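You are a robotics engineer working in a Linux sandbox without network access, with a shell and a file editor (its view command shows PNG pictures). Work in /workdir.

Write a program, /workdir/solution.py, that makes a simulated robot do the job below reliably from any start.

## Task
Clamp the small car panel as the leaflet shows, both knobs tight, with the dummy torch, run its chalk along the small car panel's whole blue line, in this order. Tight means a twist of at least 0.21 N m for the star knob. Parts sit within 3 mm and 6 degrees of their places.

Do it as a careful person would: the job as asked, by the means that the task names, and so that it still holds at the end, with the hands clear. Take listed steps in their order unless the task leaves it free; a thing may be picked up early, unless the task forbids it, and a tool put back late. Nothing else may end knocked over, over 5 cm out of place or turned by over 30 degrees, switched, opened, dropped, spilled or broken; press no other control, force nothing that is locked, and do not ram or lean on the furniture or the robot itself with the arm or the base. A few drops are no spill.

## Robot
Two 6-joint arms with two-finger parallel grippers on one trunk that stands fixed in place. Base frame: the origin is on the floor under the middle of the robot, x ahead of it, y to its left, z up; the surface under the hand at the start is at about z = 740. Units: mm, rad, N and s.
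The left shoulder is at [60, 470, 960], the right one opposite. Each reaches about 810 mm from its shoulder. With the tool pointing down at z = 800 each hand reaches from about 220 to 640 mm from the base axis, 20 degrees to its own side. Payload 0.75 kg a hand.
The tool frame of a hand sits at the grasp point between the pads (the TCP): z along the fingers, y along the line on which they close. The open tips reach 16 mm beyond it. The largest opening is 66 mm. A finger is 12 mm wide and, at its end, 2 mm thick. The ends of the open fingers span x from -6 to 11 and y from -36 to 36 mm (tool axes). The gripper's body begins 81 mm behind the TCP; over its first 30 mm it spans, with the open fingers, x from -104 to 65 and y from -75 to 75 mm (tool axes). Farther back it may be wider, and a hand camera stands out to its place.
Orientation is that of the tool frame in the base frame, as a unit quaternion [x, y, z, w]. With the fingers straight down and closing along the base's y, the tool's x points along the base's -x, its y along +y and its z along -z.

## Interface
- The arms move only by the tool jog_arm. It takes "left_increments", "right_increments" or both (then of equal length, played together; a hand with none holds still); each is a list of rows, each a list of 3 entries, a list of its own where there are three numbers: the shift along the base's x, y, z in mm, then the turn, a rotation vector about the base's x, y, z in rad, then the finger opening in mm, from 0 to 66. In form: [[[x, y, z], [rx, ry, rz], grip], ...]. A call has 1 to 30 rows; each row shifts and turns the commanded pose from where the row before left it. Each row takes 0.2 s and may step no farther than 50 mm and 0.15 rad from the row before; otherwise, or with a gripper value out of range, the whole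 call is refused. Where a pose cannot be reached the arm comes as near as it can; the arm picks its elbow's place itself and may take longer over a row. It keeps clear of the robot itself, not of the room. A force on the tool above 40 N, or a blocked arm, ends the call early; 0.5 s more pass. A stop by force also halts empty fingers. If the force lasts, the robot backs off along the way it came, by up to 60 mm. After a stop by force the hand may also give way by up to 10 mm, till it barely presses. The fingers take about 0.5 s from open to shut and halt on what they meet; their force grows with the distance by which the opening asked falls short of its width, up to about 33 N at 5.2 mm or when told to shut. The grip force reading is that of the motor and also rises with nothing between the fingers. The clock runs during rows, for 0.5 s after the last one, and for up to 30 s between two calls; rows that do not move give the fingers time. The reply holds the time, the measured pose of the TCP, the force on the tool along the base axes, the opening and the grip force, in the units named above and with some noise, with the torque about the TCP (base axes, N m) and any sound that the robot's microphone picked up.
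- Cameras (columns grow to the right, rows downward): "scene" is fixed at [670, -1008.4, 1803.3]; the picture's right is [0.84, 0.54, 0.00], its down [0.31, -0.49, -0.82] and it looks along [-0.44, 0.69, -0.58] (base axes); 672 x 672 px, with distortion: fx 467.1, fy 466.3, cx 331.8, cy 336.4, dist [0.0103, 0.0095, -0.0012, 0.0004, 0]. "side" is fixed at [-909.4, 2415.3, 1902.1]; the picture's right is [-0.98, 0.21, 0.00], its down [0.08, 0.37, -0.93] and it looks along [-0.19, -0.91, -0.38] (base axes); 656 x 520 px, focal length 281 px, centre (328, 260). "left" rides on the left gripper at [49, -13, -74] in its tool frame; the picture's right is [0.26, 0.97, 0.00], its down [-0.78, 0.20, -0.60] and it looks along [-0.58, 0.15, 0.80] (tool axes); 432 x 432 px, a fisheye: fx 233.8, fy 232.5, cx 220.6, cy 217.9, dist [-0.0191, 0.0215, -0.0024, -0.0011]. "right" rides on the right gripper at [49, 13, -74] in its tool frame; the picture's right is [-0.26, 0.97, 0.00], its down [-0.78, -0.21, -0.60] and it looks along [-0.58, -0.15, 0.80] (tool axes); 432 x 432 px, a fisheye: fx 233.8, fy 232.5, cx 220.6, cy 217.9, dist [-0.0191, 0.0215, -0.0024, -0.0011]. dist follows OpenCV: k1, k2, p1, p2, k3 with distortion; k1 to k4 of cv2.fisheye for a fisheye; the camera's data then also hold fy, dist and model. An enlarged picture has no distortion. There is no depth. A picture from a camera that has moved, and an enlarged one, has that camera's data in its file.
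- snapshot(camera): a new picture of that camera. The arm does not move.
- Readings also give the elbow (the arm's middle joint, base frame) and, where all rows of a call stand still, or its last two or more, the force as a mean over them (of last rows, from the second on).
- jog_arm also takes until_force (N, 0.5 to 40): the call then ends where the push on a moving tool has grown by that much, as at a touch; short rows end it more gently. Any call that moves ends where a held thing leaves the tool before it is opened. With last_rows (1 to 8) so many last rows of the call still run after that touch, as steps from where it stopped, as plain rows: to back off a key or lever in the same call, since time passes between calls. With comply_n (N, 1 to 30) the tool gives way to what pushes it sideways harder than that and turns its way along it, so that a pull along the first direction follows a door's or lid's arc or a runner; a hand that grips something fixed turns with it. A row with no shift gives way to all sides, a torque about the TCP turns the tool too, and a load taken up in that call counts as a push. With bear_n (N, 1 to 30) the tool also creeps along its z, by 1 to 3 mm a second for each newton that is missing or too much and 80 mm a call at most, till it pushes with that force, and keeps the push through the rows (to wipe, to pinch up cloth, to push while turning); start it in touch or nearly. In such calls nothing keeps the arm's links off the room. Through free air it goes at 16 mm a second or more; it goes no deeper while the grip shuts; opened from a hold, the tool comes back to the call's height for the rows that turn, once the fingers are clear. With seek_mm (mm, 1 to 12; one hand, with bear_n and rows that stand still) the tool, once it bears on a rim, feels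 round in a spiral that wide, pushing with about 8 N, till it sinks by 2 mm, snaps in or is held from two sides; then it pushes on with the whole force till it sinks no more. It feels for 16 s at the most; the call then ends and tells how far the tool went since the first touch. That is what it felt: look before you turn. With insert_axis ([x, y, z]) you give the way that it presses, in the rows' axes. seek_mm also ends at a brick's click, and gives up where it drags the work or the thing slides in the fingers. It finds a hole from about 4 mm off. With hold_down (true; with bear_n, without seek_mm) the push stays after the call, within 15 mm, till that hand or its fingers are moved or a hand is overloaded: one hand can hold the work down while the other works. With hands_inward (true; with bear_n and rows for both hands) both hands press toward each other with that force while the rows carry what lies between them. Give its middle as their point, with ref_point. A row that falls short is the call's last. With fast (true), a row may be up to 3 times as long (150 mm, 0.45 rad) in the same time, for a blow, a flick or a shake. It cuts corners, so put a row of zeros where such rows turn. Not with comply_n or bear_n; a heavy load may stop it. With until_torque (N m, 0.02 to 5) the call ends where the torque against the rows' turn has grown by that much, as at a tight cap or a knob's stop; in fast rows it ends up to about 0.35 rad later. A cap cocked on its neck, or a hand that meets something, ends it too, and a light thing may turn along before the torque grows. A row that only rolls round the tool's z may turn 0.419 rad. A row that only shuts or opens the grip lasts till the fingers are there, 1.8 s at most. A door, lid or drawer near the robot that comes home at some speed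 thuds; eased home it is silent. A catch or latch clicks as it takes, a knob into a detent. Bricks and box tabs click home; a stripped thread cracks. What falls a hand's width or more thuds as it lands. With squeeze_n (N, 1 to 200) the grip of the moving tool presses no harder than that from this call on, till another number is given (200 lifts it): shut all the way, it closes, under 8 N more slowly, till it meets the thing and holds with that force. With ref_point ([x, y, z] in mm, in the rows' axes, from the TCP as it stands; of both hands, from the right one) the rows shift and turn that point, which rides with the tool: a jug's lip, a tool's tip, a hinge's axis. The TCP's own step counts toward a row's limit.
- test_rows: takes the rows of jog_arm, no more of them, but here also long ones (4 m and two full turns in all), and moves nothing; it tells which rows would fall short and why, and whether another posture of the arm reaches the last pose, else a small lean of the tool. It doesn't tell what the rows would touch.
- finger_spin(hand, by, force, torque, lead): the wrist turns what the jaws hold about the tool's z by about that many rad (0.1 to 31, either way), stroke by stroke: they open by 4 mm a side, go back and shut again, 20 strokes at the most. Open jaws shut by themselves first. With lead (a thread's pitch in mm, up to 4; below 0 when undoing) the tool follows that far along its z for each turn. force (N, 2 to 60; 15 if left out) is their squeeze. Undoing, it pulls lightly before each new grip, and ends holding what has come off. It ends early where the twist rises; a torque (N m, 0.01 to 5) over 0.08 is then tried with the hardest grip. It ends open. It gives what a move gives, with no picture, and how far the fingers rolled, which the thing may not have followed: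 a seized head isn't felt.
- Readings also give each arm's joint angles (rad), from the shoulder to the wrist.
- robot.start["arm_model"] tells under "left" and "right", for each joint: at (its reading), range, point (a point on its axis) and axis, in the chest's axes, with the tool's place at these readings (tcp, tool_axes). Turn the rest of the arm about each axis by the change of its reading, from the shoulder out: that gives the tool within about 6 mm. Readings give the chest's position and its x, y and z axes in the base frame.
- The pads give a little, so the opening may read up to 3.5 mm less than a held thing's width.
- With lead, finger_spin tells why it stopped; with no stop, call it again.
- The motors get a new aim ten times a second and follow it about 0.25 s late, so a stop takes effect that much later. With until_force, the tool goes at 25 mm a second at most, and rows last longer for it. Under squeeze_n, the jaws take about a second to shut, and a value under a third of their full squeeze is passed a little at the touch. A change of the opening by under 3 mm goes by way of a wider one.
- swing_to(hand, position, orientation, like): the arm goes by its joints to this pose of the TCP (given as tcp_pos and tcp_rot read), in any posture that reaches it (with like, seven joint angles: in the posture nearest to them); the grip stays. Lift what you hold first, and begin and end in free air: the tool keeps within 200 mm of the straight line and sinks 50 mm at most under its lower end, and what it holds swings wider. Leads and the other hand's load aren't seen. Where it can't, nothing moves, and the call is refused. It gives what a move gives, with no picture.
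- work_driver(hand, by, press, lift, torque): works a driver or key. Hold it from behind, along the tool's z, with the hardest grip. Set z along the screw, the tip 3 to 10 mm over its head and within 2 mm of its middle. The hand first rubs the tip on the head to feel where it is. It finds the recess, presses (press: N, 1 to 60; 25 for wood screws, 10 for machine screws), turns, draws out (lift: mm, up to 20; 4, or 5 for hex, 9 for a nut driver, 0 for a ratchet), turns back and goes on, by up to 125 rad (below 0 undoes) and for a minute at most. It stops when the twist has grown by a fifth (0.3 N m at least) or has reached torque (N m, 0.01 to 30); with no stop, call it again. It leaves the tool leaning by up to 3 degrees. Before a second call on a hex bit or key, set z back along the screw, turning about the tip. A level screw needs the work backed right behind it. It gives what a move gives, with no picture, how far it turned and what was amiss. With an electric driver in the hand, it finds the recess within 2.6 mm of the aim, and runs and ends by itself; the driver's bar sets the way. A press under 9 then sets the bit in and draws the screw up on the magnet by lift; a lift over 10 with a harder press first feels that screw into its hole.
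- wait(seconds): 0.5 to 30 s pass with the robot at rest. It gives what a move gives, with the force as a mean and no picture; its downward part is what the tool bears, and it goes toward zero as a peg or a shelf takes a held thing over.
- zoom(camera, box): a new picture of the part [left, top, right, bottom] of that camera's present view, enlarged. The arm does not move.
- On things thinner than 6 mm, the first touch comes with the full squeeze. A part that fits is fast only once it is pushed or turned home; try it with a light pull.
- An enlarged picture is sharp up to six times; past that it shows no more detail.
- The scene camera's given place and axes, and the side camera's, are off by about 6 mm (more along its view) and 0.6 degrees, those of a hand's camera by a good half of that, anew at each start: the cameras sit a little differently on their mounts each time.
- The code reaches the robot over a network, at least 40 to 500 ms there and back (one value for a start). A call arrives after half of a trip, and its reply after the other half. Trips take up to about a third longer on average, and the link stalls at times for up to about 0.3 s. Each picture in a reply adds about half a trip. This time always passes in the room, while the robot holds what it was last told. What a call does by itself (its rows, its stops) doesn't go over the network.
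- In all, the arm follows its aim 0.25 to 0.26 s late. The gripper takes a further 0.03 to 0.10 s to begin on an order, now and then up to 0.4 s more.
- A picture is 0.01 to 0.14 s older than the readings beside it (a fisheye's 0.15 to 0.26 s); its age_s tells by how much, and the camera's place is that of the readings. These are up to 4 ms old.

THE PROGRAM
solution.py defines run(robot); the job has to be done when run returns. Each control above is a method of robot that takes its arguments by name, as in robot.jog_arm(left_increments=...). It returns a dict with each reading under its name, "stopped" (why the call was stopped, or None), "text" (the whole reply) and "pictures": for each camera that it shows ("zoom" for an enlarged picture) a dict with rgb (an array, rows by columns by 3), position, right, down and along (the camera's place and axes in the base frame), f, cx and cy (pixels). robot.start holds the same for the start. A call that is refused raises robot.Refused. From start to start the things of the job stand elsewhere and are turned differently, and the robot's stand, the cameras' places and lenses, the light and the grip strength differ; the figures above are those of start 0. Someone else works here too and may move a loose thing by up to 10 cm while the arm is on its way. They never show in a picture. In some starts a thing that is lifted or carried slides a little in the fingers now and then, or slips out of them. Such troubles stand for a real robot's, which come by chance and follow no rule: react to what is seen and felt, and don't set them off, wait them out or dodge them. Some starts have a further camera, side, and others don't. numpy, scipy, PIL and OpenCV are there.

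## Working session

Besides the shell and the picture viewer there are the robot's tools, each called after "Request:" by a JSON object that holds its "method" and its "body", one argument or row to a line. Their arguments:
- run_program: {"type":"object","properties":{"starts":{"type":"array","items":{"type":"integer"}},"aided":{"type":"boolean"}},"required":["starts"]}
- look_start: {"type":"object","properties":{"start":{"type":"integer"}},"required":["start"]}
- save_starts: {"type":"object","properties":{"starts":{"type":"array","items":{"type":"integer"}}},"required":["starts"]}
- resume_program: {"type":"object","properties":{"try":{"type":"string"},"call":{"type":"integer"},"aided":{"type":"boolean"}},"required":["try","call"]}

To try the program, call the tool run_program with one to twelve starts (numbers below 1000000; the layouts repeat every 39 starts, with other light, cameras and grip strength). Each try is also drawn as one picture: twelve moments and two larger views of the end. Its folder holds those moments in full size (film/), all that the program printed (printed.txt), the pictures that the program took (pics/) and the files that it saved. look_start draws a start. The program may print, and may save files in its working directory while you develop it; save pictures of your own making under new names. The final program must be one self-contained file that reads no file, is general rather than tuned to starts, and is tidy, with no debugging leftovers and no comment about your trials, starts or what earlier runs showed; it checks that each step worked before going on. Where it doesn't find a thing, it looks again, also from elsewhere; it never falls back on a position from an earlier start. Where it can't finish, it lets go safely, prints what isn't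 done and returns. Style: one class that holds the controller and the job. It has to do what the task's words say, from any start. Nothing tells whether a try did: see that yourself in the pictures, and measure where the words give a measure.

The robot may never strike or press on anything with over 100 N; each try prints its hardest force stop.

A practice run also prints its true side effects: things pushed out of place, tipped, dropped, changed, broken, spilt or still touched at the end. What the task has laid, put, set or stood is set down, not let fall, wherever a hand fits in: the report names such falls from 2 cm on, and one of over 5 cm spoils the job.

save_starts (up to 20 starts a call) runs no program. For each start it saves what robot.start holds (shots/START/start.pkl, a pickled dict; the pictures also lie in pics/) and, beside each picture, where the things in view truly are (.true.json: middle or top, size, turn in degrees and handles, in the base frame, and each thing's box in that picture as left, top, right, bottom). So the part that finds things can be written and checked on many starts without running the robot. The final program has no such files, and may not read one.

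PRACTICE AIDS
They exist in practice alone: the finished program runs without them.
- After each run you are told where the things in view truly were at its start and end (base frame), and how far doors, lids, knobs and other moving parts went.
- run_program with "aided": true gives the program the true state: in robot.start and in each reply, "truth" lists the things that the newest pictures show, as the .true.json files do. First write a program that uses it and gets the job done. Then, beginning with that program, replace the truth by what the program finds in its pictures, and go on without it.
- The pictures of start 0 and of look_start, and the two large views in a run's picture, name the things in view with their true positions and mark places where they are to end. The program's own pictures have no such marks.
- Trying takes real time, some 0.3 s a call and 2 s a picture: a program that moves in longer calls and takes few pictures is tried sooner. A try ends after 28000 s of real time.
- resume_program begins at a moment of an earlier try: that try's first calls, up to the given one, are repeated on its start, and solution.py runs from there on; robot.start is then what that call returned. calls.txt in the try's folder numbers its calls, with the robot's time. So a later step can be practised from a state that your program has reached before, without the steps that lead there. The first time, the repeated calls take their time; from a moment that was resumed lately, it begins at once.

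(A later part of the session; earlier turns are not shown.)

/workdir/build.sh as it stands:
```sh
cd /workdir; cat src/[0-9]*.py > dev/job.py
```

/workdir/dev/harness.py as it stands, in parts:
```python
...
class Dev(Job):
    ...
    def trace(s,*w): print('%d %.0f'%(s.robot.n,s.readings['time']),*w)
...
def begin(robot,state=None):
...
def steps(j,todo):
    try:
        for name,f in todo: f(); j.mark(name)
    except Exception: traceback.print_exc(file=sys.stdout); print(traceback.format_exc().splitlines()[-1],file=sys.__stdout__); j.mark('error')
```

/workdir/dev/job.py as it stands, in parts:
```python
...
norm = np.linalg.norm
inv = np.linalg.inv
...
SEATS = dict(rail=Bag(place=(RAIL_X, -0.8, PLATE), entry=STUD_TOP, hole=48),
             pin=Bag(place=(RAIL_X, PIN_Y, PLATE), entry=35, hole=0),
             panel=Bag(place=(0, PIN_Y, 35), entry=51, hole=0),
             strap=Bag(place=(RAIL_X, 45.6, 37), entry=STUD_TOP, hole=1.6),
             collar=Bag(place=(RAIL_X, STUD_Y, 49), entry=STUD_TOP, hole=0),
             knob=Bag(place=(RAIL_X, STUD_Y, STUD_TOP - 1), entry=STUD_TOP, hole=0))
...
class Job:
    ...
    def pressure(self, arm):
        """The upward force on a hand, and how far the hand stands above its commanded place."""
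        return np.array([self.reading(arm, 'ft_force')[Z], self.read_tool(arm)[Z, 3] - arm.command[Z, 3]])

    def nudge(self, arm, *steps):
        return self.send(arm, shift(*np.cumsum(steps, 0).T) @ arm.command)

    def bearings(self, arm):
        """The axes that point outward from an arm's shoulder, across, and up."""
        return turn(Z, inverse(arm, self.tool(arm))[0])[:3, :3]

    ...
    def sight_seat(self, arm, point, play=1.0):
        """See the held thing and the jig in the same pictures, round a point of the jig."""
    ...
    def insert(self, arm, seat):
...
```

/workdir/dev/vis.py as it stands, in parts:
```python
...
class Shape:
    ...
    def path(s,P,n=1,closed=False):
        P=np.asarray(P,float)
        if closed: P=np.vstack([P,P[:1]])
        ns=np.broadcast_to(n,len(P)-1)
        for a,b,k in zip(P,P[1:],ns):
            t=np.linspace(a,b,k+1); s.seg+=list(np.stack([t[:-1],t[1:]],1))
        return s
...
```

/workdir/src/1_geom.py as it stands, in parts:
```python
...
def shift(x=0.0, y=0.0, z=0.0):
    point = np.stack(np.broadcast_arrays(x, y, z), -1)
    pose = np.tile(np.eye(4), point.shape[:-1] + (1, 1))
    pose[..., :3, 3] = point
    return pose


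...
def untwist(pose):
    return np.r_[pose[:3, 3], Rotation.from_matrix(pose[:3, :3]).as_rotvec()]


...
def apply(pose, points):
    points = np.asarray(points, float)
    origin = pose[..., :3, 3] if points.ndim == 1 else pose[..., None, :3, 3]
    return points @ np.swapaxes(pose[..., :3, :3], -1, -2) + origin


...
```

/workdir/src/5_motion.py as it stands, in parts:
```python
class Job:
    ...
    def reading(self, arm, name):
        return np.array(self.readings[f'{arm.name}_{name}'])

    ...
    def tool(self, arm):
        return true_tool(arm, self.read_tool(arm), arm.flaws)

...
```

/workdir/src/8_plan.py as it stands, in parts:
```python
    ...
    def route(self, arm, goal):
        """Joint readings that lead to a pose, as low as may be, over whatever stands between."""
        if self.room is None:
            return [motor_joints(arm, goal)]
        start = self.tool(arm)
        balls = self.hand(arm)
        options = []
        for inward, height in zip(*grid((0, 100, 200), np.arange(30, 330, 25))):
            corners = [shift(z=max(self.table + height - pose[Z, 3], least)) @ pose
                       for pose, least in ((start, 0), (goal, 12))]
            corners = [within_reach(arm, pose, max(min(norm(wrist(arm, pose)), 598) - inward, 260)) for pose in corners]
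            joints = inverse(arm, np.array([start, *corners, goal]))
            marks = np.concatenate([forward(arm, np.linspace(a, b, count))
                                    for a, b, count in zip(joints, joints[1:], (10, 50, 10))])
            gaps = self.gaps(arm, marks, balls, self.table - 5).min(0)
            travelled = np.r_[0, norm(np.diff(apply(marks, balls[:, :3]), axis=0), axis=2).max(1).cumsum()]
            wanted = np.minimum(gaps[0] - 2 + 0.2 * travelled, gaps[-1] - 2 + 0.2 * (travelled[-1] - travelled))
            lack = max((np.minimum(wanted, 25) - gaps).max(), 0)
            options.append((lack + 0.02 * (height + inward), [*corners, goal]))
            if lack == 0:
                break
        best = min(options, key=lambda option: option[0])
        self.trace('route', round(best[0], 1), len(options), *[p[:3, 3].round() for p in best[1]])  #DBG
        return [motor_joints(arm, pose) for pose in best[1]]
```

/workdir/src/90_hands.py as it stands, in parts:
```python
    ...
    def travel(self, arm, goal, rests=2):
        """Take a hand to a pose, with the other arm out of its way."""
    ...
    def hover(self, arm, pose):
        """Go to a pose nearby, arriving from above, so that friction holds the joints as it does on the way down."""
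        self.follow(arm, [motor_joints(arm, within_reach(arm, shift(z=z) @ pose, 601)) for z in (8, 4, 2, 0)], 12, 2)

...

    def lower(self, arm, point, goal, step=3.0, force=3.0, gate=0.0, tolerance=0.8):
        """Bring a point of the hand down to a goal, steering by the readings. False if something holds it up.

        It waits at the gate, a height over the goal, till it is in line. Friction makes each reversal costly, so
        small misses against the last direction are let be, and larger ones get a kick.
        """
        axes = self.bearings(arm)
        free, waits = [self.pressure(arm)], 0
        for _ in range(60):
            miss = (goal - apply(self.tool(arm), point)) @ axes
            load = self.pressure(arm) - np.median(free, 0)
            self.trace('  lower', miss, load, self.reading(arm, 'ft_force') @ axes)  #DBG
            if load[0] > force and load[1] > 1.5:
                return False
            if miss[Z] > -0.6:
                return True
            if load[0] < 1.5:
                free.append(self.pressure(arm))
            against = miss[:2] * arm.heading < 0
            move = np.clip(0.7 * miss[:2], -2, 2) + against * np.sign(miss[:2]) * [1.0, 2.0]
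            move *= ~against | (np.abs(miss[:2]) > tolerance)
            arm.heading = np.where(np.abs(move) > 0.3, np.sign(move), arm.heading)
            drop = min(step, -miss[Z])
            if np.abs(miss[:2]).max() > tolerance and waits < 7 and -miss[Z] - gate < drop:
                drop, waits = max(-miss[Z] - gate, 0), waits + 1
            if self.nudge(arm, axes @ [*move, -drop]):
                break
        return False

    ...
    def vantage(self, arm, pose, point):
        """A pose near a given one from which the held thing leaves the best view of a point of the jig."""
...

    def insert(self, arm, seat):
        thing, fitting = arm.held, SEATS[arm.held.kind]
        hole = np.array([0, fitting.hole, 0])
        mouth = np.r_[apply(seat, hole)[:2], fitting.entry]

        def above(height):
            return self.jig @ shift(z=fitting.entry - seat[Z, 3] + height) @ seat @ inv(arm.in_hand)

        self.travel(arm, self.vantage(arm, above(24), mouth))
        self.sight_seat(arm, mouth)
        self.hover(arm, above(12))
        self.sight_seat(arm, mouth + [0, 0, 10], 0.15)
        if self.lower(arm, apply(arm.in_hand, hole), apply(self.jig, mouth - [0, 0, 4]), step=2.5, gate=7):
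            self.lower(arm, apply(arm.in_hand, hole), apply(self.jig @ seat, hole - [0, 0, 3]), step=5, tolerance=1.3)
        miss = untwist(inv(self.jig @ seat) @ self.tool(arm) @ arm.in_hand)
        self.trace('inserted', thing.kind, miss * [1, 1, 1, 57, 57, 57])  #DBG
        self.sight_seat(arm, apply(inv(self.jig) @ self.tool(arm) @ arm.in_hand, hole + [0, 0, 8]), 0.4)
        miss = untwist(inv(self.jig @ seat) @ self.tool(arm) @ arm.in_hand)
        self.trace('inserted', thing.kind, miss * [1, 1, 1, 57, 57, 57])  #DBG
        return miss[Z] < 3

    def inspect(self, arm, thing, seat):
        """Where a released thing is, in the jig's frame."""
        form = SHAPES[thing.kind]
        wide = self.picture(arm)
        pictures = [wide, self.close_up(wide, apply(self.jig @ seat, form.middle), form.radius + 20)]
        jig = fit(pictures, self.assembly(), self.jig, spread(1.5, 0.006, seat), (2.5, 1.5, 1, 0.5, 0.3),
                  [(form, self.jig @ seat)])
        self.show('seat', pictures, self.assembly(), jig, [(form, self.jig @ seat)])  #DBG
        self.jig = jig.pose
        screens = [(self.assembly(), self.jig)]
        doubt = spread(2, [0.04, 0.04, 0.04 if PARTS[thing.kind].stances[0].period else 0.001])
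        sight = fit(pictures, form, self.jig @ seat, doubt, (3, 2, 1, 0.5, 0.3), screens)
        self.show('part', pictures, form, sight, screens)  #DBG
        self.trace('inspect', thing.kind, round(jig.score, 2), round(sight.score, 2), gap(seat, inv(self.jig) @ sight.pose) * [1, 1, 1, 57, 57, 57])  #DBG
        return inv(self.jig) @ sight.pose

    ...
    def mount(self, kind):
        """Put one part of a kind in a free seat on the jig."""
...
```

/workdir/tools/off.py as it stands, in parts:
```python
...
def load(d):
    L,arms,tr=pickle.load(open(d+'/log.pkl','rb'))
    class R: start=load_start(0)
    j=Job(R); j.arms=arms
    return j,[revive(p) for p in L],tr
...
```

View /workdir/tmp/a.png

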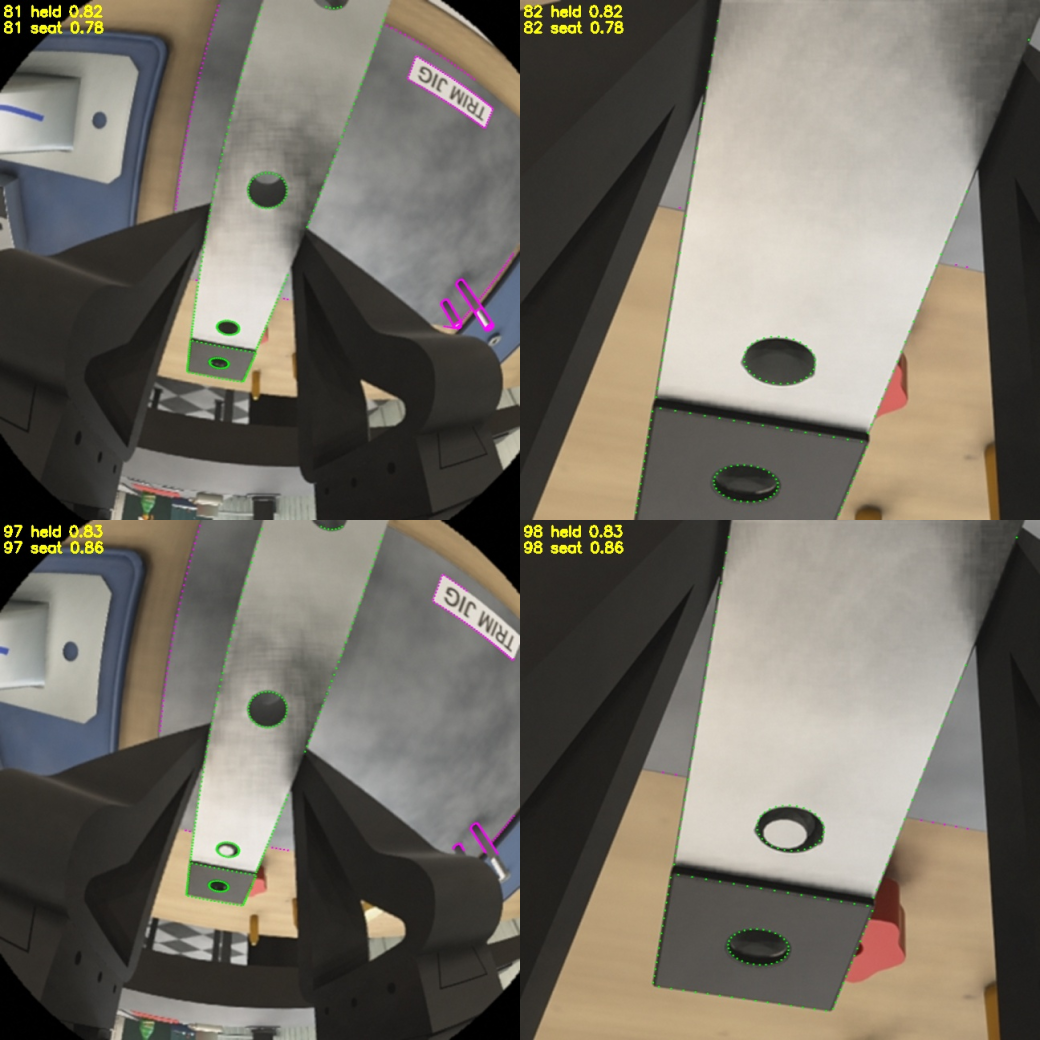

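```bash
cd /workdir && cat > solution.py <<'E'
import sys; sys.path.insert(0,'/workdir/dev')
from harness import *
def run(robot):
    j=begin(robot,'018_start11/mark_error.pkl')
    arm=[a for a in j.arms if a.held is not None][0]
    ax=j.bearings(arm)
    def st(tag):
        p=inv(j.jig)@j.tool(arm)@arm.in_hand
        j.trace(tag,(apply(p,[0,48,0])-[np.sign(p[0,3])*102,47.2,0]).round(2).tolist(),j.pressure(arm),j.reading(arm,'ft_force')@ax)
    print('axes in jig',j.jig[:3,:3].T@ax)
    st('start')
    for d in ([0,1],[1,0]):
        for k in [1]*4+[-1]*8+[1]*4:
            j.nudge(arm,ax@[k*d[0],k*d[1],0]); st(str(d)+str(k))
    j.sight_seat(arm, apply(inv(j.jig) @ j.tool(arm) @ arm.in_hand, [0, 48, 8]), 0.4); st('seen')
E
```

```text
(no output)
```

Request:
{"method": "resume_program", "body": {
  "try": "018_start11",
  "call": 99
}}

```text
start 11: the program ran to its end; ended at 230 s after 34 calls; force stops 0; side effects: tj rail0 is still touched; picture: runs/019_start11/film.png
truly, at the start (base frame, mm): trim jig middle [520.0, 89.0, 777.0], turned 89.0 degrees; jig rail middle [393.0, 486.0, 756.0], turned -94.0 degrees; locating pin middle [325.0, 101.0, 758.0], turned 115.0 degrees; jig rail middle [387.0, 411.0, 756.0], turned -94.0 degrees; locating pin middle [276.0, 135.0, 758.0], turned -119.0 degrees; small car panel middle [535.0, 404.0, 771.0], turned -94.0 degrees; jig strap middle [463.0, -343.0, 746.0], turned -69.0 degrees; jig strap middle [299.0, 14.0, 746.0], turned 77.0 degrees; thrust collar middle [435.0, -232.0, 749.0], turned 95.0 degrees; thrust collar middle [396.0, -177.0, 749.0], turned -176.0 degrees; star knob middle [372.0, 162.0, 751.0], turned 22.0 degrees; star knob middle [351.0, -55.0, 751.0],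 turned 134.0 degrees; dummy torch middle [504.0, -225.0, 810.0], turned -90.0 degrees; blue clamp tray middle [420.0, -185.0, 772.0], turned -90.0 degrees; blue panel tray middle [435.0, 412.0, 749.0], turned -94.0 degrees; black plug middle [493.0, -495.0, 749.0], turned -90.0 degrees
truly, at the end (base frame, mm): trim jig middle [520.0, 89.0, 777.0], turned 89.0 degrees; jig rail middle [522.0, 193.0, 792.0], turned 91.0 degrees; locating pin middle [325.0, 101.0, 758.0], turned 115.0 degrees; jig rail middle [387.0, 411.0, 756.0], turned -94.0 degrees; locating pin middle [276.0, 135.0, 758.0], turned -119.0 degrees; small car panel middle [535.0, 404.0, 771.0], turned -94.0 degrees; jig strap middle [463.0, -343.0, 746.0], turned -69.0 degrees; jig strap middle [299.0, 14.0, 746.0], turned 77.0 degrees; thrust collar middle [435.0, -232.0, 749.0], turned 95.0 degrees; thrust collar middle [396.0, -177.0, 749.0], turned -176.0 degrees; star knob middle [372.0, 162.0, 751.0], turned 22.0 degrees; star knob middle [351.0, -55.0, 751.0], turned 134.0 degrees; dummy torch middle [504.0, -225.0, 810.0], turned -90.0 degrees; blue panel tray middle [435.0, 412.0, 749.0], turned -94.0 degrees; jig leaflet middle [759.0, 23.0, 873.0], turned -89.0 degrees; black hose middle [358.0, -545.0, 744.0]
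```

```bash
cd /workdir && cat $(ls -d runs/* | tail -1)/log.txt
```

```text
resume: time 191.8 saved 191.8
axes in jig [[-0.5  0.9 -0. ]
 [-0.9 -0.5  0. ]
 [-0.   0.   1. ]]
99 192 start [-0.26, 0.8, 49.35] [-1.5 -8.7] [ 1.1  0.2 -1.5]
100 193 [0, 1]1 [-0.06, 0.95, 48.44] [-0.7 -9.7] [-1.1 -0.3 -0.7]
101 194 [0, 1]1 [-0.05, 1.05, 48.04] [ -1.8 -10.1] [ 1.1  0.2 -1.8]
102 195 [0, 1]1 [0.1, 1.36, 47.44] [ -1.5 -10.7] [-0.6  1.  -1.5]
103 197 [0, 1]1 [0.14, 1.51, 47.33] [ -1.7 -10.9] [-1.7 -1.2 -1.7]
104 198 [0, 1]-1 [0.25, 1.61, 47.13] [ -1.5 -11.1] [-1.6 -0.2 -1.5]
105 199 [0, 1]-1 [0.43, 2.06, 47.42] [ -1.3 -10.9] [-1.8  0.6 -1.3]
106 200 [0, 1]-1 [0.44, 2.06, 47.22] [ -0.9 -11.1] [-2.2  1.  -0.9]
107 201 [0, 1]-1 [0.44, 2.06, 47.12] [ -1.2 -11.2] [-0.6  0.7 -1.2]
108 202 [0, 1]-1 [0.44, 2.06, 47.02] [ -0.9 -11.3] [-2.1  0.  -0.9]
109 204 [0, 1]-1 [0.11, 1.96, 46.71] [ -0.9 -11.6] [ 0.6  0.2 -0.9]
110 205 [0, 1]-1 [0.0, 1.96, 46.6] [ -1.  -11.7] [-1.7  1.4 -1. ]
111 206 [0, 1]-1 [0.09, 1.96, 46.5] [ -0.9 -11.8] [-1.2  1.4 -0.9]
112 207 [0, 1]1 [0.09, 1.96, 46.4] [ -1.4 -11.9] [-0.9  2.1 -1.4]
113 208 [0, 1]1 [0.09, 1.96, 46.3] [ -0.8 -12. ] [ 0.7  1.5 -0.8]
114 209 [0, 1]1 [0.09, 1.96, 46.2] [ -2.  -12.1] [-1.7  0.8 -2. ]
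115 210 [0, 1]1 [0.09, 1.96, 46.2] [ -1.8 -12.1] [ 0.6  0.6 -1.8]
116 212 [1, 0]1 [0.19, 1.96, 46.1] [ -2.1 -12.2] [-3.5  0.7 -2.1]
117 213 [1, 0]1 [0.19, 1.96, 45.9] [ -1.4 -12.4] [-7.   1.3 -1.4]
118 214 [1, 0]1 [0.04, 1.82, 45.06] [ -1.3 -13.5] [-7.1  1.2 -1.3]
119 215 [1, 0]1 [-0.29, 1.32, 44.85] [ -1.9 -13.7] [-7.9  0.5 -1.9]
120 216 [1, 0]-1 [-0.09, 1.02, 44.75] [ -1.9 -13.8] [-1.1  0.6 -1.9]
121 217 [1, 0]-1 [-0.09, 1.02, 44.55] [ -2. -14.] [ 1.8  0.7 -2. ]
122 219 [1, 0]-1 [-0.13, 1.16, 43.27] [  0.3 -15.2] [5.6 0.5 0.3]
123 220 [1, 0]-1 [-0.02, 1.06, 43.17] [ -0.3 -15.3] [ 5.5  1.  -0.3]
124 221 [1, 0]-1 [0.82, 1.16, 40.5] [ -2.5 -17.8] [ 8.9  1.3 -2.5]
125 222 [1, 0]-1 [1.07, 1.26, 39.71] [ -3.  -18.6] [12.6  0.7 -3. ]
126 223 [1, 0]-1 [1.08, 1.21, 39.62] [ -3.1 -18.6] [12.6  0.4 -3.1]
127 224 [1, 0]-1 [1.14, 1.15, 39.57] [ -3.5 -18.4] [14.3  0.7 -3.5]
128 225 [1, 0]1 [1.14, 1.15, 39.57] [ -6.1 -18.4] [10.   0.9 -6.1]
129 227 [1, 0]1 [1.23, 1.25, 39.67] [ -5.3 -18.3] [ 4.6  0.9 -5.3]
130 228 [1, 0]1 [1.37, 1.56, 40.84] [ -6.2 -17.3] [ 1.4  1.1 -6.2]
131 229 [1, 0]1 [1.3, 1.41, 41.83] [ -4.9 -16.4] [-0.3  0.4 -4.9]
133 229 held rail 0.85 [-0.2  0.  -0.1 -0.   1.5  0.3] w 29.2
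133 229 jig 0.78 [-0.2  0.7  0.7  0.3 -0.4  0. ]
133 229 seen [0.28, 1.42, 42.23] [ -4.9 -16.4] [-0.3  0.4 -4.9]
```

```bash
cd /workdir && cat tools/off.py | head -60; python3 -c "
import json
t=json.load(open('shots/11/pics/000_scene.true.json'))
for x in t['things'][:4]: print(x)
print([ (x['name']) for x in t['things']])
"
```

```text
import sys,time; sys.path[:0]=['/workdir/dev','/workdir/tools']
from common import *; from job import *
np.set_printoptions(precision=2,suppress=True,linewidth=200)
def revive(p):
    p.image=cv2.GaussianBlur(np.float32(p.rgb),(0,0),0.8); p.grain=p.hues=None; return Job.register(p)
def load(d):
    L,arms,tr=pickle.load(open(d+'/log.pkl','rb'))
    class R: start=load_start(0)
    j=Job(R); j.arms=arms
    return j,[revive(p) for p in L],tr
SETS=sorted(glob.glob('/workdir/runs/01[45]_*'))
def true_pose(t): return shift(*t['centre'][:2],t['foot_top_z'][0])@turn(Z,np.radians(t['yaw']))
def draw(p,items,scale=1.5,screens=()):
    im=cv2.resize(p.rgb,None,fx=scale,fy=scale,interpolation=cv2.INTER_CUBIC)
    for k,(f,T) in enumerate(items):
        for x,y in (visible(p,f,T,[x for j,x in enumerate(items) if j!=k]+list(screens)).pixels+0.5)*scale-0.5: cv2.circle(im,(int(round(x*16)),int(round(y*16))),9,[(0,255,0),(255,0,255),(0,255,255)][k%3],-1,cv2.LINE_AA,4)
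    return im
def loadcal(d):
    L,arms,tr,jig=pickle.load(open(d+'/cal.pkl','rb'))
    class R: start=load_start(0)
    j=Job(R); j.arms=arms; j.jig=jig
    return j,[revive(p) for p in L if p.tag!='fing'],tr
KIND={'jig rail':'rail','locating pin':'pin','small car panel':'panel','jig strap':'strap','thrust collar':'collar','star knob':'knob','dummy torch':'torch'}
{'name': 'trim jig', 'centre': [520.0, 89.0, 777.0], 'size': [300.0, 210.0, 73.0], 'yaw': 89.0, 'tilt': 0, 'foot_top_z': [740.0, 813.0], 'box': [93, 263, 153, 288]}
{'name': 'jig rail', 'centre': [393.0, 486.0, 756.0], 'size': [30.0, 178.0, 22.0], 'yaw': -94.0, 'tilt': 0, 'foot_top_z': [745.0, 767.0], 'box': [76, 296, 98, 308]}
{'name': 'locating pin', 'centre': [325.0, 101.0, 758.0], 'size': [10.0, 10.0, 36.0], 'yaw': 115.0, 'tilt': 0, 'foot_top_z': [740.0, 776.0]}
{'name': 'jig rail', 'centre': [387.0, 411.0, 756.0], 'size': [30.0, 178.0, 22.0], 'yaw': -94.0, 'tilt': 0, 'foot_top_z': [745.0, 767.0], 'box': [86, 291, 109, 302]}
['trim jig', 'jig rail', 'locating pin', 'jig rail', 'locating pin', 'small car panel', 'jig strap', 'jig strap', 'thrust collar', 'thrust collar', 'star knob', 'star knob', 'dummy torch', 'blue clamp tray', 'blue panel tray', 'black plug']
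```

```bash
cd /workdir && cat > tmp/e.py <<'E'
import sys; sys.path.insert(0,'tools'); from ed import sub
sub('src/8_plan.py',"norm(np.diff(apply(marks, balls[:, :3]), axis=0), axis=2)","norm(np.diff(apply(marks, balls[:, :3])[..., :2], axis=0), axis=2)")
sub('src/90_hands.py',
"gate=0.0, tolerance=0.8):","gate=0.0, tolerance=0.8, wiggles=0):",
"""            if load[0] > force and load[1] > 1.5:
                return False
            if miss[Z] > -0.6:
                return True
""","""            if miss[Z] > -0.6:
                return True
            if load[0] > force and load[1] > 1.5:
                if not wiggles:
                    return False
                wiggles, force = wiggles - 1, force + 0.5
                self.wiggle(arm, axes)
                continue
""",
"""    def lower(self""","""    def wiggle(self, arm, axes):
        self.nudge(arm, *(axes @ stroke * sign for stroke in ([0, 4, 0], [1.5, 0, 0]) for sign in (1, 0, -1, -1, 0, 1)))
        arm.heading = np.ones(2)

    def lower(self""")
s=open('src/90_hands.py').read()
a=s.index('    def insert('); b=s.index('    def inspect(')
s=s[:a]+'''    def insert(self, arm, seat):
        """Bring the held part down on its guide. False if it will not go home."""
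        fitting = SEATS[arm.held.kind]
        hole = np.array([0, fitting.hole, 0])
        entry = fitting.entry - seat[Z, 3]

        def at(height):
            return shift(z=height) @ seat

        def sink(height, **options):
            return self.lower(arm, apply(arm.in_hand, hole), apply(self.jig @ at(height), hole), **options)

        self.travel(arm, self.vantage(arm, self.jig @ at(entry + 24) @ inv(arm.in_hand), apply(at(entry), hole)))
        self.sight_seat(arm, apply(at(entry), hole))
        height = entry
        for _ in range(5):
            height = entry + 12 if height > entry - 14 else height + 5
            self.hover(arm, self.jig @ at(height) @ inv(arm.in_hand))
            self.sight_seat(arm, apply(at(height), hole), 0.15)
            if height < entry or sink(entry - 4, step=2.5, gate=7, wiggles=2):
                if sink(3, step=4, tolerance=1.1, wiggles=5):
                    sink(-3, tolerance=2)
            self.sight_seat(arm, apply(inv(self.jig) @ self.tool(arm) @ arm.in_hand, hole + [0, 0, 8]), 0.4)
            miss = untwist(inv(self.jig @ seat) @ self.tool(arm) @ arm.in_hand)
            self.trace('inserted', arm.held.kind, miss * [1, 1, 1, 57, 57, 57])  #DBG
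            height = miss[Z]
            if height < 2.5:
                return True
        return False

'''+s[b:]
open('src/90_hands.py','w').write(s)
E
python3 tmp/e.py && sh build.sh && cat > solution.py <<'E'
import sys; sys.path.insert(0,'/workdir/dev')
from harness import *
def run(robot):
    j=begin(robot)
    steps(j,[('survey',j.survey)]+[(k,lambda k=k:j.mount(k[:-1])) for k in 'rail1 rail2 pin1 pin2 panel1 strap1 strap2 collar1 collar2'.split()])
E
cat > tools/l.sh <<'E'
# brief log of the runs with this number
for d in /workdir/runs/$1_*; do echo "#### $d"; grep -E "plan|inserted|inspect|again|Error|STOP|SOUND|MARK error|gripped${2:+|$2}" $d/log.txt | cut -c1-150; done
E
```

```text
(no output)
```

Request:
{"method": "run_program", "body": {
  "starts": [0,2,11]
}}

```text
start 0: the program ran to its end; ended at 721 s after 558 calls; force stops 0; side effects: tj strap1 is still touched; picture: runs/020_start0/film.png
truly, at the start (base frame, mm): trim jig middle [505.0, -5.0, 777.0], turned -94.0 degrees; jig rail middle [409.0, 393.0, 756.0], turned -90.0 degrees; locating pin middle [411.0, 263.0, 763.0], turned 70.0 degrees; jig rail middle [408.0, 318.0, 756.0], turned -90.0 degrees; locating pin middle [335.0, 198.0, 763.0], turned -71.0 degrees; small car panel middle [556.0, 322.0, 771.0], turned -90.0 degrees; jig strap middle [396.0, -266.0, 751.0], turned 17.0 degrees; jig strap middle [315.0, 37.0, 746.0], turned 146.0 degrees; thrust collar middle [313.0, -321.0, 744.0], turned 66.0 degrees; thrust collar middle [511.0, -417.0, 744.0], turned -10.0 degrees; star knob middle [519.0, -294.0, 756.0], turned -26.0 degrees; star knob middle [582.0, -387.0, 752.0], turned 77.0 degrees; dummy torch middle [581.0, -318.0, 810.0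], turned -90.0 degrees; blue clamp tray middle [497.0, -277.0, 772.0], turned -90.0 degrees; blue panel tray middle [456.0, 322.0, 749.0], turned -90.0 degrees
truly, at the end (base frame, mm): trim jig middle [505.0, -5.0, 777.0], turned -94.0 degrees; jig rail middle [498.0, -107.0, 766.0], turned -94.0 degrees; locating pin middle [497.0, 96.0, 773.0], turned -89.0 degrees; jig rail middle [511.0, 96.0, 766.0], turned -94.0 degrees; small car panel middle [491.0, -6.0, 801.0], turned -94.0 degrees; jig strap middle [544.0, -110.0, 783.0], turned -93.0 degrees; jig strap middle [555.0, 92.0, 819.0], turned -94.0 degrees; thrust collar middle [313.0, -321.0, 744.0], turned 66.0 degrees; thrust collar middle [511.0, -417.0, 744.0], turned -10.0 degrees; star knob middle [519.0, -294.0, 756.0], turned -26.0 degrees; star knob middle [582.0, -387.0, 752.0], turned 77.0 degrees; dummy torch middle [581.0, -318.0, 810.0], turned -90.0 degrees; blue panel tray middle [456.0, 322.0, 749.0], turned -90.0 degrees; jig leaflet middle [758.0, -100.0, 873.0], turned -86.0 degrees; black hose middle [408.0, -645.0, 744.0]; blue clamp tray middle [497.0, -277.0, 772.0], turned -90.0 degrees
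MARK survey call 61
MARK rail1 call 112
MARK rail2 call 198
MARK pin1 call 277
MARK pin2 call 346
MARK panel1 call 388
MARK strap1 call 434
RuntimeError: insert
MARK error call 558

start 2: the program ran to its end; ended at 1003 s after 690 calls; force stops 0; side effects: none; picture: runs/020_start2/film.png
truly, at the start (base frame, mm): trim jig middle [532.0, 37.0, 777.0], turned -93.0 degrees; jig rail middle [439.0, 423.0, 756.0], turned -92.0 degrees; locating pin middle [300.0, 164.0, 758.0], turned -24.0 degrees; jig rail middle [437.0, 348.0, 756.0], turned -92.0 degrees; locating pin middle [334.0, 144.0, 758.0], turned -34.0 degrees; small car panel middle [585.0, 349.0, 771.0], turned -92.0 degrees; jig strap middle [645.0, -275.0, 746.0], turned -11.0 degrees; jig strap middle [334.0, -365.0, 746.0], turned -135.0 degrees; thrust collar middle [564.0, -210.0, 749.0], turned -121.0 degrees; thrust collar middle [507.0, -166.0, 749.0], turned -71.0 degrees; star knob middle [336.0, -9.0, 751.0], turned 1.0 degrees; star knob middle [488.0, -225.0, 756.0], turned -5.0 degrees; dummy torch middle [554.0, -274.0, 810.0], turned -90.0 degrees; blue clamp tray middle [470.0, -235.0, 772.0], turned -90.0 degrees; blue panel tray middle [485.0, 351.0, 749.0], turned -92.0 degrees
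truly, at the end (base frame, mm): trim jig middle [532.0, 37.0, 777.0], turned -93.0 degrees; jig rail middle [527.0, -65.0, 766.0], turned -92.0 degrees; locating pin middle [522.0, 139.0, 773.0], turned 166.0 degrees; jig rail middle [535.0, 139.0, 766.0], turned -93.0 degrees; locating pin middle [513.0, -65.0, 773.0], turned -104.0 degrees; small car panel middle [518.0, 36.0, 801.0], turned -93.0 degrees; jig strap middle [573.0, -66.0, 783.0], turned -92.0 degrees; jig strap middle [582.0, 136.0, 783.0], turned -89.0 degrees; thrust collar middle [575.0, -66.0, 793.0], turned -56.0 degrees; thrust collar middle [583.0, 137.0, 793.0], turned -70.0 degrees; star knob middle [336.0, -9.0, 751.0], turned 1.0 degrees; dummy torch middle [554.0, -274.0, 810.0], turned -90.0 degrees; jig leaflet middle [821.0, 107.0, 873.0], turned -99.0 degrees; blue panel tray middle [485.0, 351.0, 749.0], turned -92.0 degrees; black hose middle [408.0, -595.0, 744.0]; black plug middle [543.0, -545.0, 749.0], turned -90.0 degrees
MARK survey call 61
MARK rail1 call 115
MARK rail2 call 214
MARK pin1 call 283
MARK pin2 call 345
MARK panel1 call 387
MARK strap1 call 450
MARK strap2 call 520
MARK collar1 call 566
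MARK collar2 call 690

start 11: the program ran to its end; ended at 840 s after 540 calls; force stops 0; side effects: none; picture: runs/020_start11/film.png
truly, at the start (base frame, mm): trim jig middle [520.0, 89.0, 777.0], turned 89.0 degrees; jig rail middle [393.0, 486.0, 756.0], turned -94.0 degrees; locating pin middle [325.0, 101.0, 758.0], turned 115.0 degrees; jig rail middle [387.0, 411.0, 756.0], turned -94.0 degrees; locating pin middle [276.0, 135.0, 758.0], turned -119.0 degrees; small car panel middle [535.0, 404.0, 771.0], turned -94.0 degrees; jig strap middle [463.0, -343.0, 746.0], turned -69.0 degrees; jig strap middle [299.0, 14.0, 746.0], turned 77.0 degrees; thrust collar middle [435.0, -232.0, 749.0], turned 95.0 degrees; thrust collar middle [396.0, -177.0, 749.0], turned -176.0 degrees; star knob middle [372.0, 162.0, 751.0], turned 22.0 degrees; star knob middle [351.0, -55.0, 751.0], turned 134.0 degrees; dummy torch middle [504.0, -225.0, 810.0], turned -90.0 degrees; blue clamp tray middle [420.0, -185.0, 772.0], turned -90.0 degrees; blue panel tray middle [435.0, 412.0, 749.0], turned -94.0 degrees; black plug middle [493.0, -495.0, 749.0], turned -90.0 degrees
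truly, at the end (base frame, mm): trim jig middle [520.0, 89.0, 777.0], turned 89.0 degrees; jig rail middle [522.0, 191.0, 766.0], turned 89.0 degrees; locating pin middle [534.0, -14.0, 773.0], turned 131.0 degrees; jig rail middle [520.0, -14.0, 766.0], turned 89.0 degrees; locating pin middle [536.0, 190.0, 773.0], turned 88.0 degrees; small car panel middle [535.0, 88.0, 801.0], turned 90.0 degrees; jig strap middle [473.0, -13.0, 783.0], turned 89.0 degrees; jig strap middle [476.0, 191.0, 783.0], turned 89.0 degrees; thrust collar middle [471.0, -13.0, 793.0], turned 155.0 degrees; thrust collar middle [474.0, 191.0, 793.0], turned -176.0 degrees; star knob middle [372.0, 162.0, 751.0], turned 22.0 degrees; star knob middle [351.0, -55.0, 751.0], turned 134.0 degrees; dummy torch middle [504.0, -225.0, 810.0], turned -90.0 degrees; blue panel tray middle [435.0, 412.0, 749.0], turned -94.0 degrees; black hose middle [358.0, -545.0, 744.0]; jig leaflet middle [759.0, 23.0, 873.0], turned -89.0 degrees
MARK survey call 61
MARK rail1 call 119
MARK rail2 call 184
MARK pin1 call 226
MARK pin2 call 273
MARK panel1 call 318
MARK strap1 call 368
MARK strap2 call 419
MARK collar1 call 468
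MARK collar2 call 540
```

```bash
cd /workdir; sh tools/l.sh 020
```

```text
#### /workdir/runs/020_start0
61 108 == plan rail left 0.1 tilt 14 0.0 [401.9 323.2 743.5] [507.2 102.8 755.5] True
73 125 gripped 29.5 [ 0.7 -0.7  0.6 -0.4 -0.4  0.1]
107 158 inserted rail [-0.4 -1.2 -0.4  0.5 -0.9 -0.3]
111 162 inspect rail 0.75 0.87 [-1.3  0.5 -2.1  0.5  1.  -0.2]
112 164 == plan rail left 3.2 tilt -14 0.0 [400.6 398.2 744.2] [350. -64. 740.] False
122 176 gripped 29.7 [-0.7  0.5  0.5  0.2  0.3 -0. ]
132 193 == plan rail right 0.0 tilt 21 0.0 [350.9 -64.4 740.1] [ 497.4 -100.9  756.2] True
145 212 gripped 29.6 [ 0.8  1.3  0.9  0.1 -0.2  0.3]
176 253 inserted rail [-1.9  1.2 34.7  4.8  0.  -1.6]
193 267 inserted rail [-0.3 -1.   0.1  0.4  0.8  0.5]
197 271 inspect rail 0.79 0.88 [ 0.2  0.4 -1.5  0.5 -0.4  0.5]
198 273 == plan pin left 1.2 tilt 0 0.0 [405.5 267.6 744.7] [493.6 103.7 757.4] True
212 291 gripped 8.5 [ 0.9 -0.1  0.5  0.3 -1.2  0.1]
237 323 inserted pin [-1.6  0.1 15.9 -1.7  8.5  0.6]
259 355 inserted pin [-1.7 -1.   6.  -0.8 -0.9 -0.1]
272 366 inserted pin [-2.4 -0.8 -1.5  0.7  4.6  0.7]
276 370 inspect pin 0.7 0.66 [-0.8  0.4  0.5  0.9 -0.1  0. ]
277 371 == plan pin left 3.6 tilt 21 0.0 [330.2 201.2 744.9] [336. -78. 740.] False
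290 389 gripped 8.5 [ 0.2 -1.   1.6  1.4 -1.9  0.2]
299 403 == plan pin right 1.0 tilt 0 0.0 [335.9 -78.4 741.9] [ 482.9 -102.8  755.5] True
313 423 gripped 8.3 [ 0.5  0.7  0.7  0.3 -0.4 -0.1]
341 448 inserted pin [-2.9  0.2  1.5 -1.1  3.1  0.5]
345 452 inspect pin 0.74 0.66 [-3.7  0.8  2.   0.4  4.9 -0. ]
346 454 == plan panel left 0.2 tilt 35 0.0 [549.2 328.8 745.1] [488.6   2.4 776.1] True
361 474 gripped 51.5 [ 0.7 -0.4  1.  -0.6  0.4 -0.2]
383 495 inserted panel [-1.5 -1.8  0.3  0.6  0.  -0.3]
387 499 inspect panel 0.76 0.89 [ 1.2  1.9  0.2 -0.2  0.  -0.3]
388 501 == plan strap right 0.0 tilt 21 0.0 [ 398.3 -261.   744.8] [ 543.9 -103.3  778.3] True
401 520 gripped 23.5 [-0.1 -0.   0.6  0.3  0.1  0.1]
429 548 inserted strap [ 0.5  0.8 -0.3 -0.  -0.1  0.2]
433 552 inspect strap 0.68 0.83 [ 0.2  1.1 -0.5  0.2 -0.3  0.5]
434 554 == plan strap left 0.3 tilt 21 0.0 [312.8  38.  737.2] [552.9 100.9 778.2] True
446 572 gripped 23.3 [-0.6  0.4 -0.1  1.1  1.6 -0.2]
470 602 inserted strap [ 0.5  2.6 32.2 -0.4 -1.2 -0.9]
489 629 inserted strap [ 0.2  0.1 32.1  1.1 -0.7 -0.5]
513 660 inserted strap [ 0.5  1.9 32.3  1.4 -0.7 -0.7]
532 687 inserted strap [ 0.9  0.8 32.2  0.6 -0.3 -0.2]
557 719 inserted strap [-0.3  0.9 32.2  1.5 -0.6 -0.5]
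    raise RuntimeError('insert')
RuntimeError: insert
558 721 MARK error real 1043 cpu 34
#### /workdir/runs/020_start11
61 129 == plan rail left 0.4 tilt 0 0.0 [393.3 487.1 743.7] [523.2 192.3 754.3] True
73 150 gripped 29.6 [-0.   0.7  0.5 -0.4 -0.2  0. ]
114 210 inserted rail [-0.3  0.1 -1.2  0.4 -0.5  0. ]
118 215 inspect rail 0.74 0.87 [-0.2  0.2 -1.4  0.2  0.8 -0.3]
119 218 == plan rail left 2.2 tilt -21 0.0 [388.4 410.9 743.2] [522.4 -11.6 756.3] True
the rail is not where it was; trying again
124 230 == plan rail left 2.0 tilt -28 0.0 [375.7 440.2 744. ] [522.4 -11.6 756.3] True
134 246 gripped 29.4 [ 0.   1.4 -0.   0.3  0.  -0.3]
162 296 inserted rail [ 0.6  1.6 37.5  9.2  0.6  1.3]
179 315 inserted rail [-0.4 -0.6 -0.9 -0.  -0.5  0.1]
183 321 inspect rail 0.72 0.68 [-0.4 -0.6 -1.5 -0.7 -0.1  0.3]
184 324 == plan pin left 1.0 tilt 0 0.0 [276.5 134.4 740. ] [536.8 193.3 754.4] True
196 343 gripped 8.6 [-0.4 -1.   0.4  0.1 -0.5 -0.2]
221 378 inserted pin [ 1.2 -0.4  1.1 -1.9 -1.5  0.2]
225 383 inspect pin 0.79 0.66 [-0.4 -1.5  2.4 -2.3  0.6 -0. ]
226 386 == plan pin right 2.8 tilt 28 0.0 [326.3 100.3 740. ] [536.8 -12.1 754.4] True
240 411 gripped 8.7 [ 1.2  3.2  2.5  1.2 -1.9  0.1]
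268 445 inserted pin [ 1.5 -1.8  2.4 -3.  -1.  -0.4]
272 452 inspect pin 0.67 0.65 [ 0.4 -0.8  0.8 -1.5 -1.6  0. ]
273 454 == plan panel left 0.1 tilt 28 0.0 [535.3 406.8 744.2] [536.7  91.1 774.1] True
287 479 gripped 51.6 [ 0.5 -0.8  0.9 -0.1 -0.2  0.7]
313 516 inserted panel [ 0.6 -0.9  0.8 -0.5 -0.2  1. ]
317 521 inspect panel 0.79 0.9 [-0.8  0.3  0.1 -0.1  0.   0.9]
318 524 == plan strap left 0.0 tilt 21 0.0 [301.6  14.9 737.6] [477.2 193.3 775.4] True
329 541 gripped 23.2 [-0.4 -0.5  0.5 -0.1  0.6  0.1]
363 583 inserted strap [-0.3 -0.5 -0.1  0.1 -0.6 -0. ]
367 590 inspect strap 0.72 0.89 [-0.3 -0.5 -0.9 -0.4  0.8 -0.1]
368 593 == plan strap right 1.2 tilt -14 0.0 [ 466.4 -341.   739.8] [475.5 -11.1 775.8] True
381 612 gripped 23.4 [-0.1  0.6  0.1  0.7 -1.9  0.4]
414 657 inserted strap [ 0.2 -0.2  0.   0.7 -0.7  0.6]
418 663 inspect strap 0.77 0.83 [ 0.1  0.2 -0.7  1.3 -2.4  0.7]
419 666 == plan collar right 0.1 tilt 28 0.0 [ 436.6 -231.   744.9] [474.  -10.7 788.3] True
432 689 gripped 19.6 [-0.1  0.2 -0.4 -1.6  0.4 -0.2]
463 726 inserted collar [-0.5  0.5  0.2  0.6 -0.6 -0.4]
467 732 inspect collar 0.64 0.72 [-0.4  0.6 -0.4 -0.3  0.4 -0. ]
468 735 == plan collar right 2.5 tilt 21 0.0 [ 399.4 -175.   744.7] [294.  -8. 740.] False
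478 749 gripped 20.8 [ 0.5  0.4  0.5  0.1 -0.6 -0.1]
489 768 == plan collar left 0.0 tilt 21 0.0 [294.   -8.3 741.1] [475.4 192.7 789.6] True
505 794 gripped 21.1 [-0.1 -1.5  0.6  0.8 -0.3  0.3]
535 830 inserted collar [-0.6  0.2  0.3 -0.2  0.1  0. ]
539 836 inspect collar 0.73 0.71 [-0.1  0.8  0.1  0.7 -0.2  0. ]
#### /workdir/runs/020_start2
61 124 == plan rail left 0.1 tilt 14 0.0 [439.  344.8 744.1] [535.8 135.4 754.5] True
73 144 gripped 29.6 [ 0.9  0.5  0.6 -0.2 -0.3  0.4]
110 186 inserted rail [ 0.1 -1.  -0.4  0.3  0.1  0.1]
114 192 inspect rail 0.77 0.87 [-1.   0.7 -2.6  0.7  2.5  0.1]
115 194 == plan rail left 2.8 tilt 7 0.0 [441.9 421.5 743.1] [392.  62. 740.] False
124 207 gripped 29.5 [-0.4  0.2  0.1 -0.1  0.  -0.1]
137 230 == plan rail right 0.2 tilt 28 0.0 [392.9  61.4 738.3] [524.9 -68.2 753.5] True
152 254 gripped 29.8 [ 1.5  0.5  1.6 -0.9  0.3  0.2]
188 298 inserted rail [ 0.2 -0.9  2.8  1.9  1.8  0.5]
200 322 inserted rail [-0.6 -2.8  8.1 -1.8 -0.2  0.1]
209 331 inserted rail [-0.1 -2.  -0.1  0.6 -0.2  0.4]
213 336 inspect rail 0.76 0.83 [ 0.7  0.2 -1.2  0.6 -3.2  0.2]
214 338 == plan pin left 1.2 tilt 0 0.0 [300.9 160.9 740. ] [522.8 137.2 754.9] True
228 359 gripped 8.3 [ 0.4 -0.3  0.7  0.3 -0.2  0.1]
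252 395 inserted pin [ 0.4  0.9 21.1 -0.2 -0.6  0.6]
278 427 inserted pin [ 0.4 -2.8 -1.5 -5.   2.7  0.5]
282 432 inspect pin 0.66 0.68 [-2.   0.9  2.5  2.1  1.1  0. ]
283 435 == plan pin right 2.8 tilt 28 0.0 [334.  140.8 740.1] [510.6 -68.2 751.3] True
298 460 gripped 8.4 [-0.5  0.9  0.5  1.7 -1.1 -0.2]
319 489 inserted pin [-0.9  1.3 19.5 -1.9  1.8 -0. ]
340 512 inserted pin [-0.5 -1.3 -0.4 -0.3  0.9 -0.1]
344 517 inspect pin 0.65 0.6 [ 0.4 -0.8  0.1  0.5  1.1  0. ]
345 519 == plan panel left 0.2 tilt 35 0.0 [585.8 345.8 744.4] [517.7  36.3 772.7] True
360 544 gripped 51.4 [ 0.8 -0.2  0.2 -0.7  0.4 -0.1]
382 570 inserted panel [-1.1 -1.8  0.8  1.2  0.2 -0.4]
386 574 inspect panel 0.8 0.91 [ 1.4  1.8 -0.1 -0.1 -0.2 -0.3]
399 599 == plan strap right 0.5 tilt 42 0.0 [ 642.7 -279.4  740.4] [570.7 -69.9 774.5] True
412 622 gripped 23.4 [-0.6 -0.7 -0.   0.3  0.2  0.1]
445 661 inserted strap [-0.2  0.2  0.1 -0.   0.4  0.5]
449 666 inspect strap 0.66 0.66 [ 0.1  0.6 -0.5  0.8 -2.4  0.8]
450 669 == plan strap right 2.6 tilt 21 0.0 [ 334.1 -369.4  737.9] [364. -92. 740.] False
462 686 gripped 23.2 [ 0.2 -0.3 -0.2  0.2 -1.8 -0.3]
473 704 == plan strap left 0.1 tilt 28 0.0 [363.3 -92.6 739.6] [580.3 135.1 777.6] True
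486 725 gripped 23.3 [ 0.1 -0.4 -0.1  0.9  0.3  0.3]
515 761 inserted strap [ 0.2  0.7 -0.6 -0.1 -2.4  0.3]
519 766 inspect strap 0.63 0.77 [ 0.   1.3 -1.9  0.3 -0.4  2.6]
520 768 == plan collar right 0.9 tilt 21 0.0 [ 562.3 -213.8  744.5] [570.5 -71.5 788.8] True
533 790 gripped 20.1 [ 1.2  1.8  0.8 -0.7 -0.2 -0.4]
561 821 inserted collar [ 0.6  0.1 -0.1  0.1 -0.1  0.6]
565 826 inspect collar 0.66 0.66 [-0.5 -0.8  1.2 -0.9  1.3  0. ]
566 829 == plan collar right 3.0 tilt 0 0.0 [ 503.5 -170.4  742.6] [336. -92. 740.] False
579 847 gripped 20.0 [ 1.   0.6  0.1 -0.1 -0.5  0.1]
591 866 == plan collar left 0.1 tilt 28 0.0 [335.9 -92.1 740.1] [582.1 134.1 787.5] True
605 888 gripped 19.5 [ 0.8  0.9  0.1 -0.4 -0.2 -0.1]
637 931 inserted collar [ 0.6 -0.3 20.6  0.5 -1.8 -0.2]
662 968 inserted collar [-0.3 -0.6 20.8 -0.6 -2.4 -0.3]
685 995 inserted collar [ 1.1  1.2 -0.2 -0.6 -0.8  1.3]
689 1001 inspect collar 0.58 0.76 [-1.4  1.  -1.5  0.4 -0.1  0. ]
```

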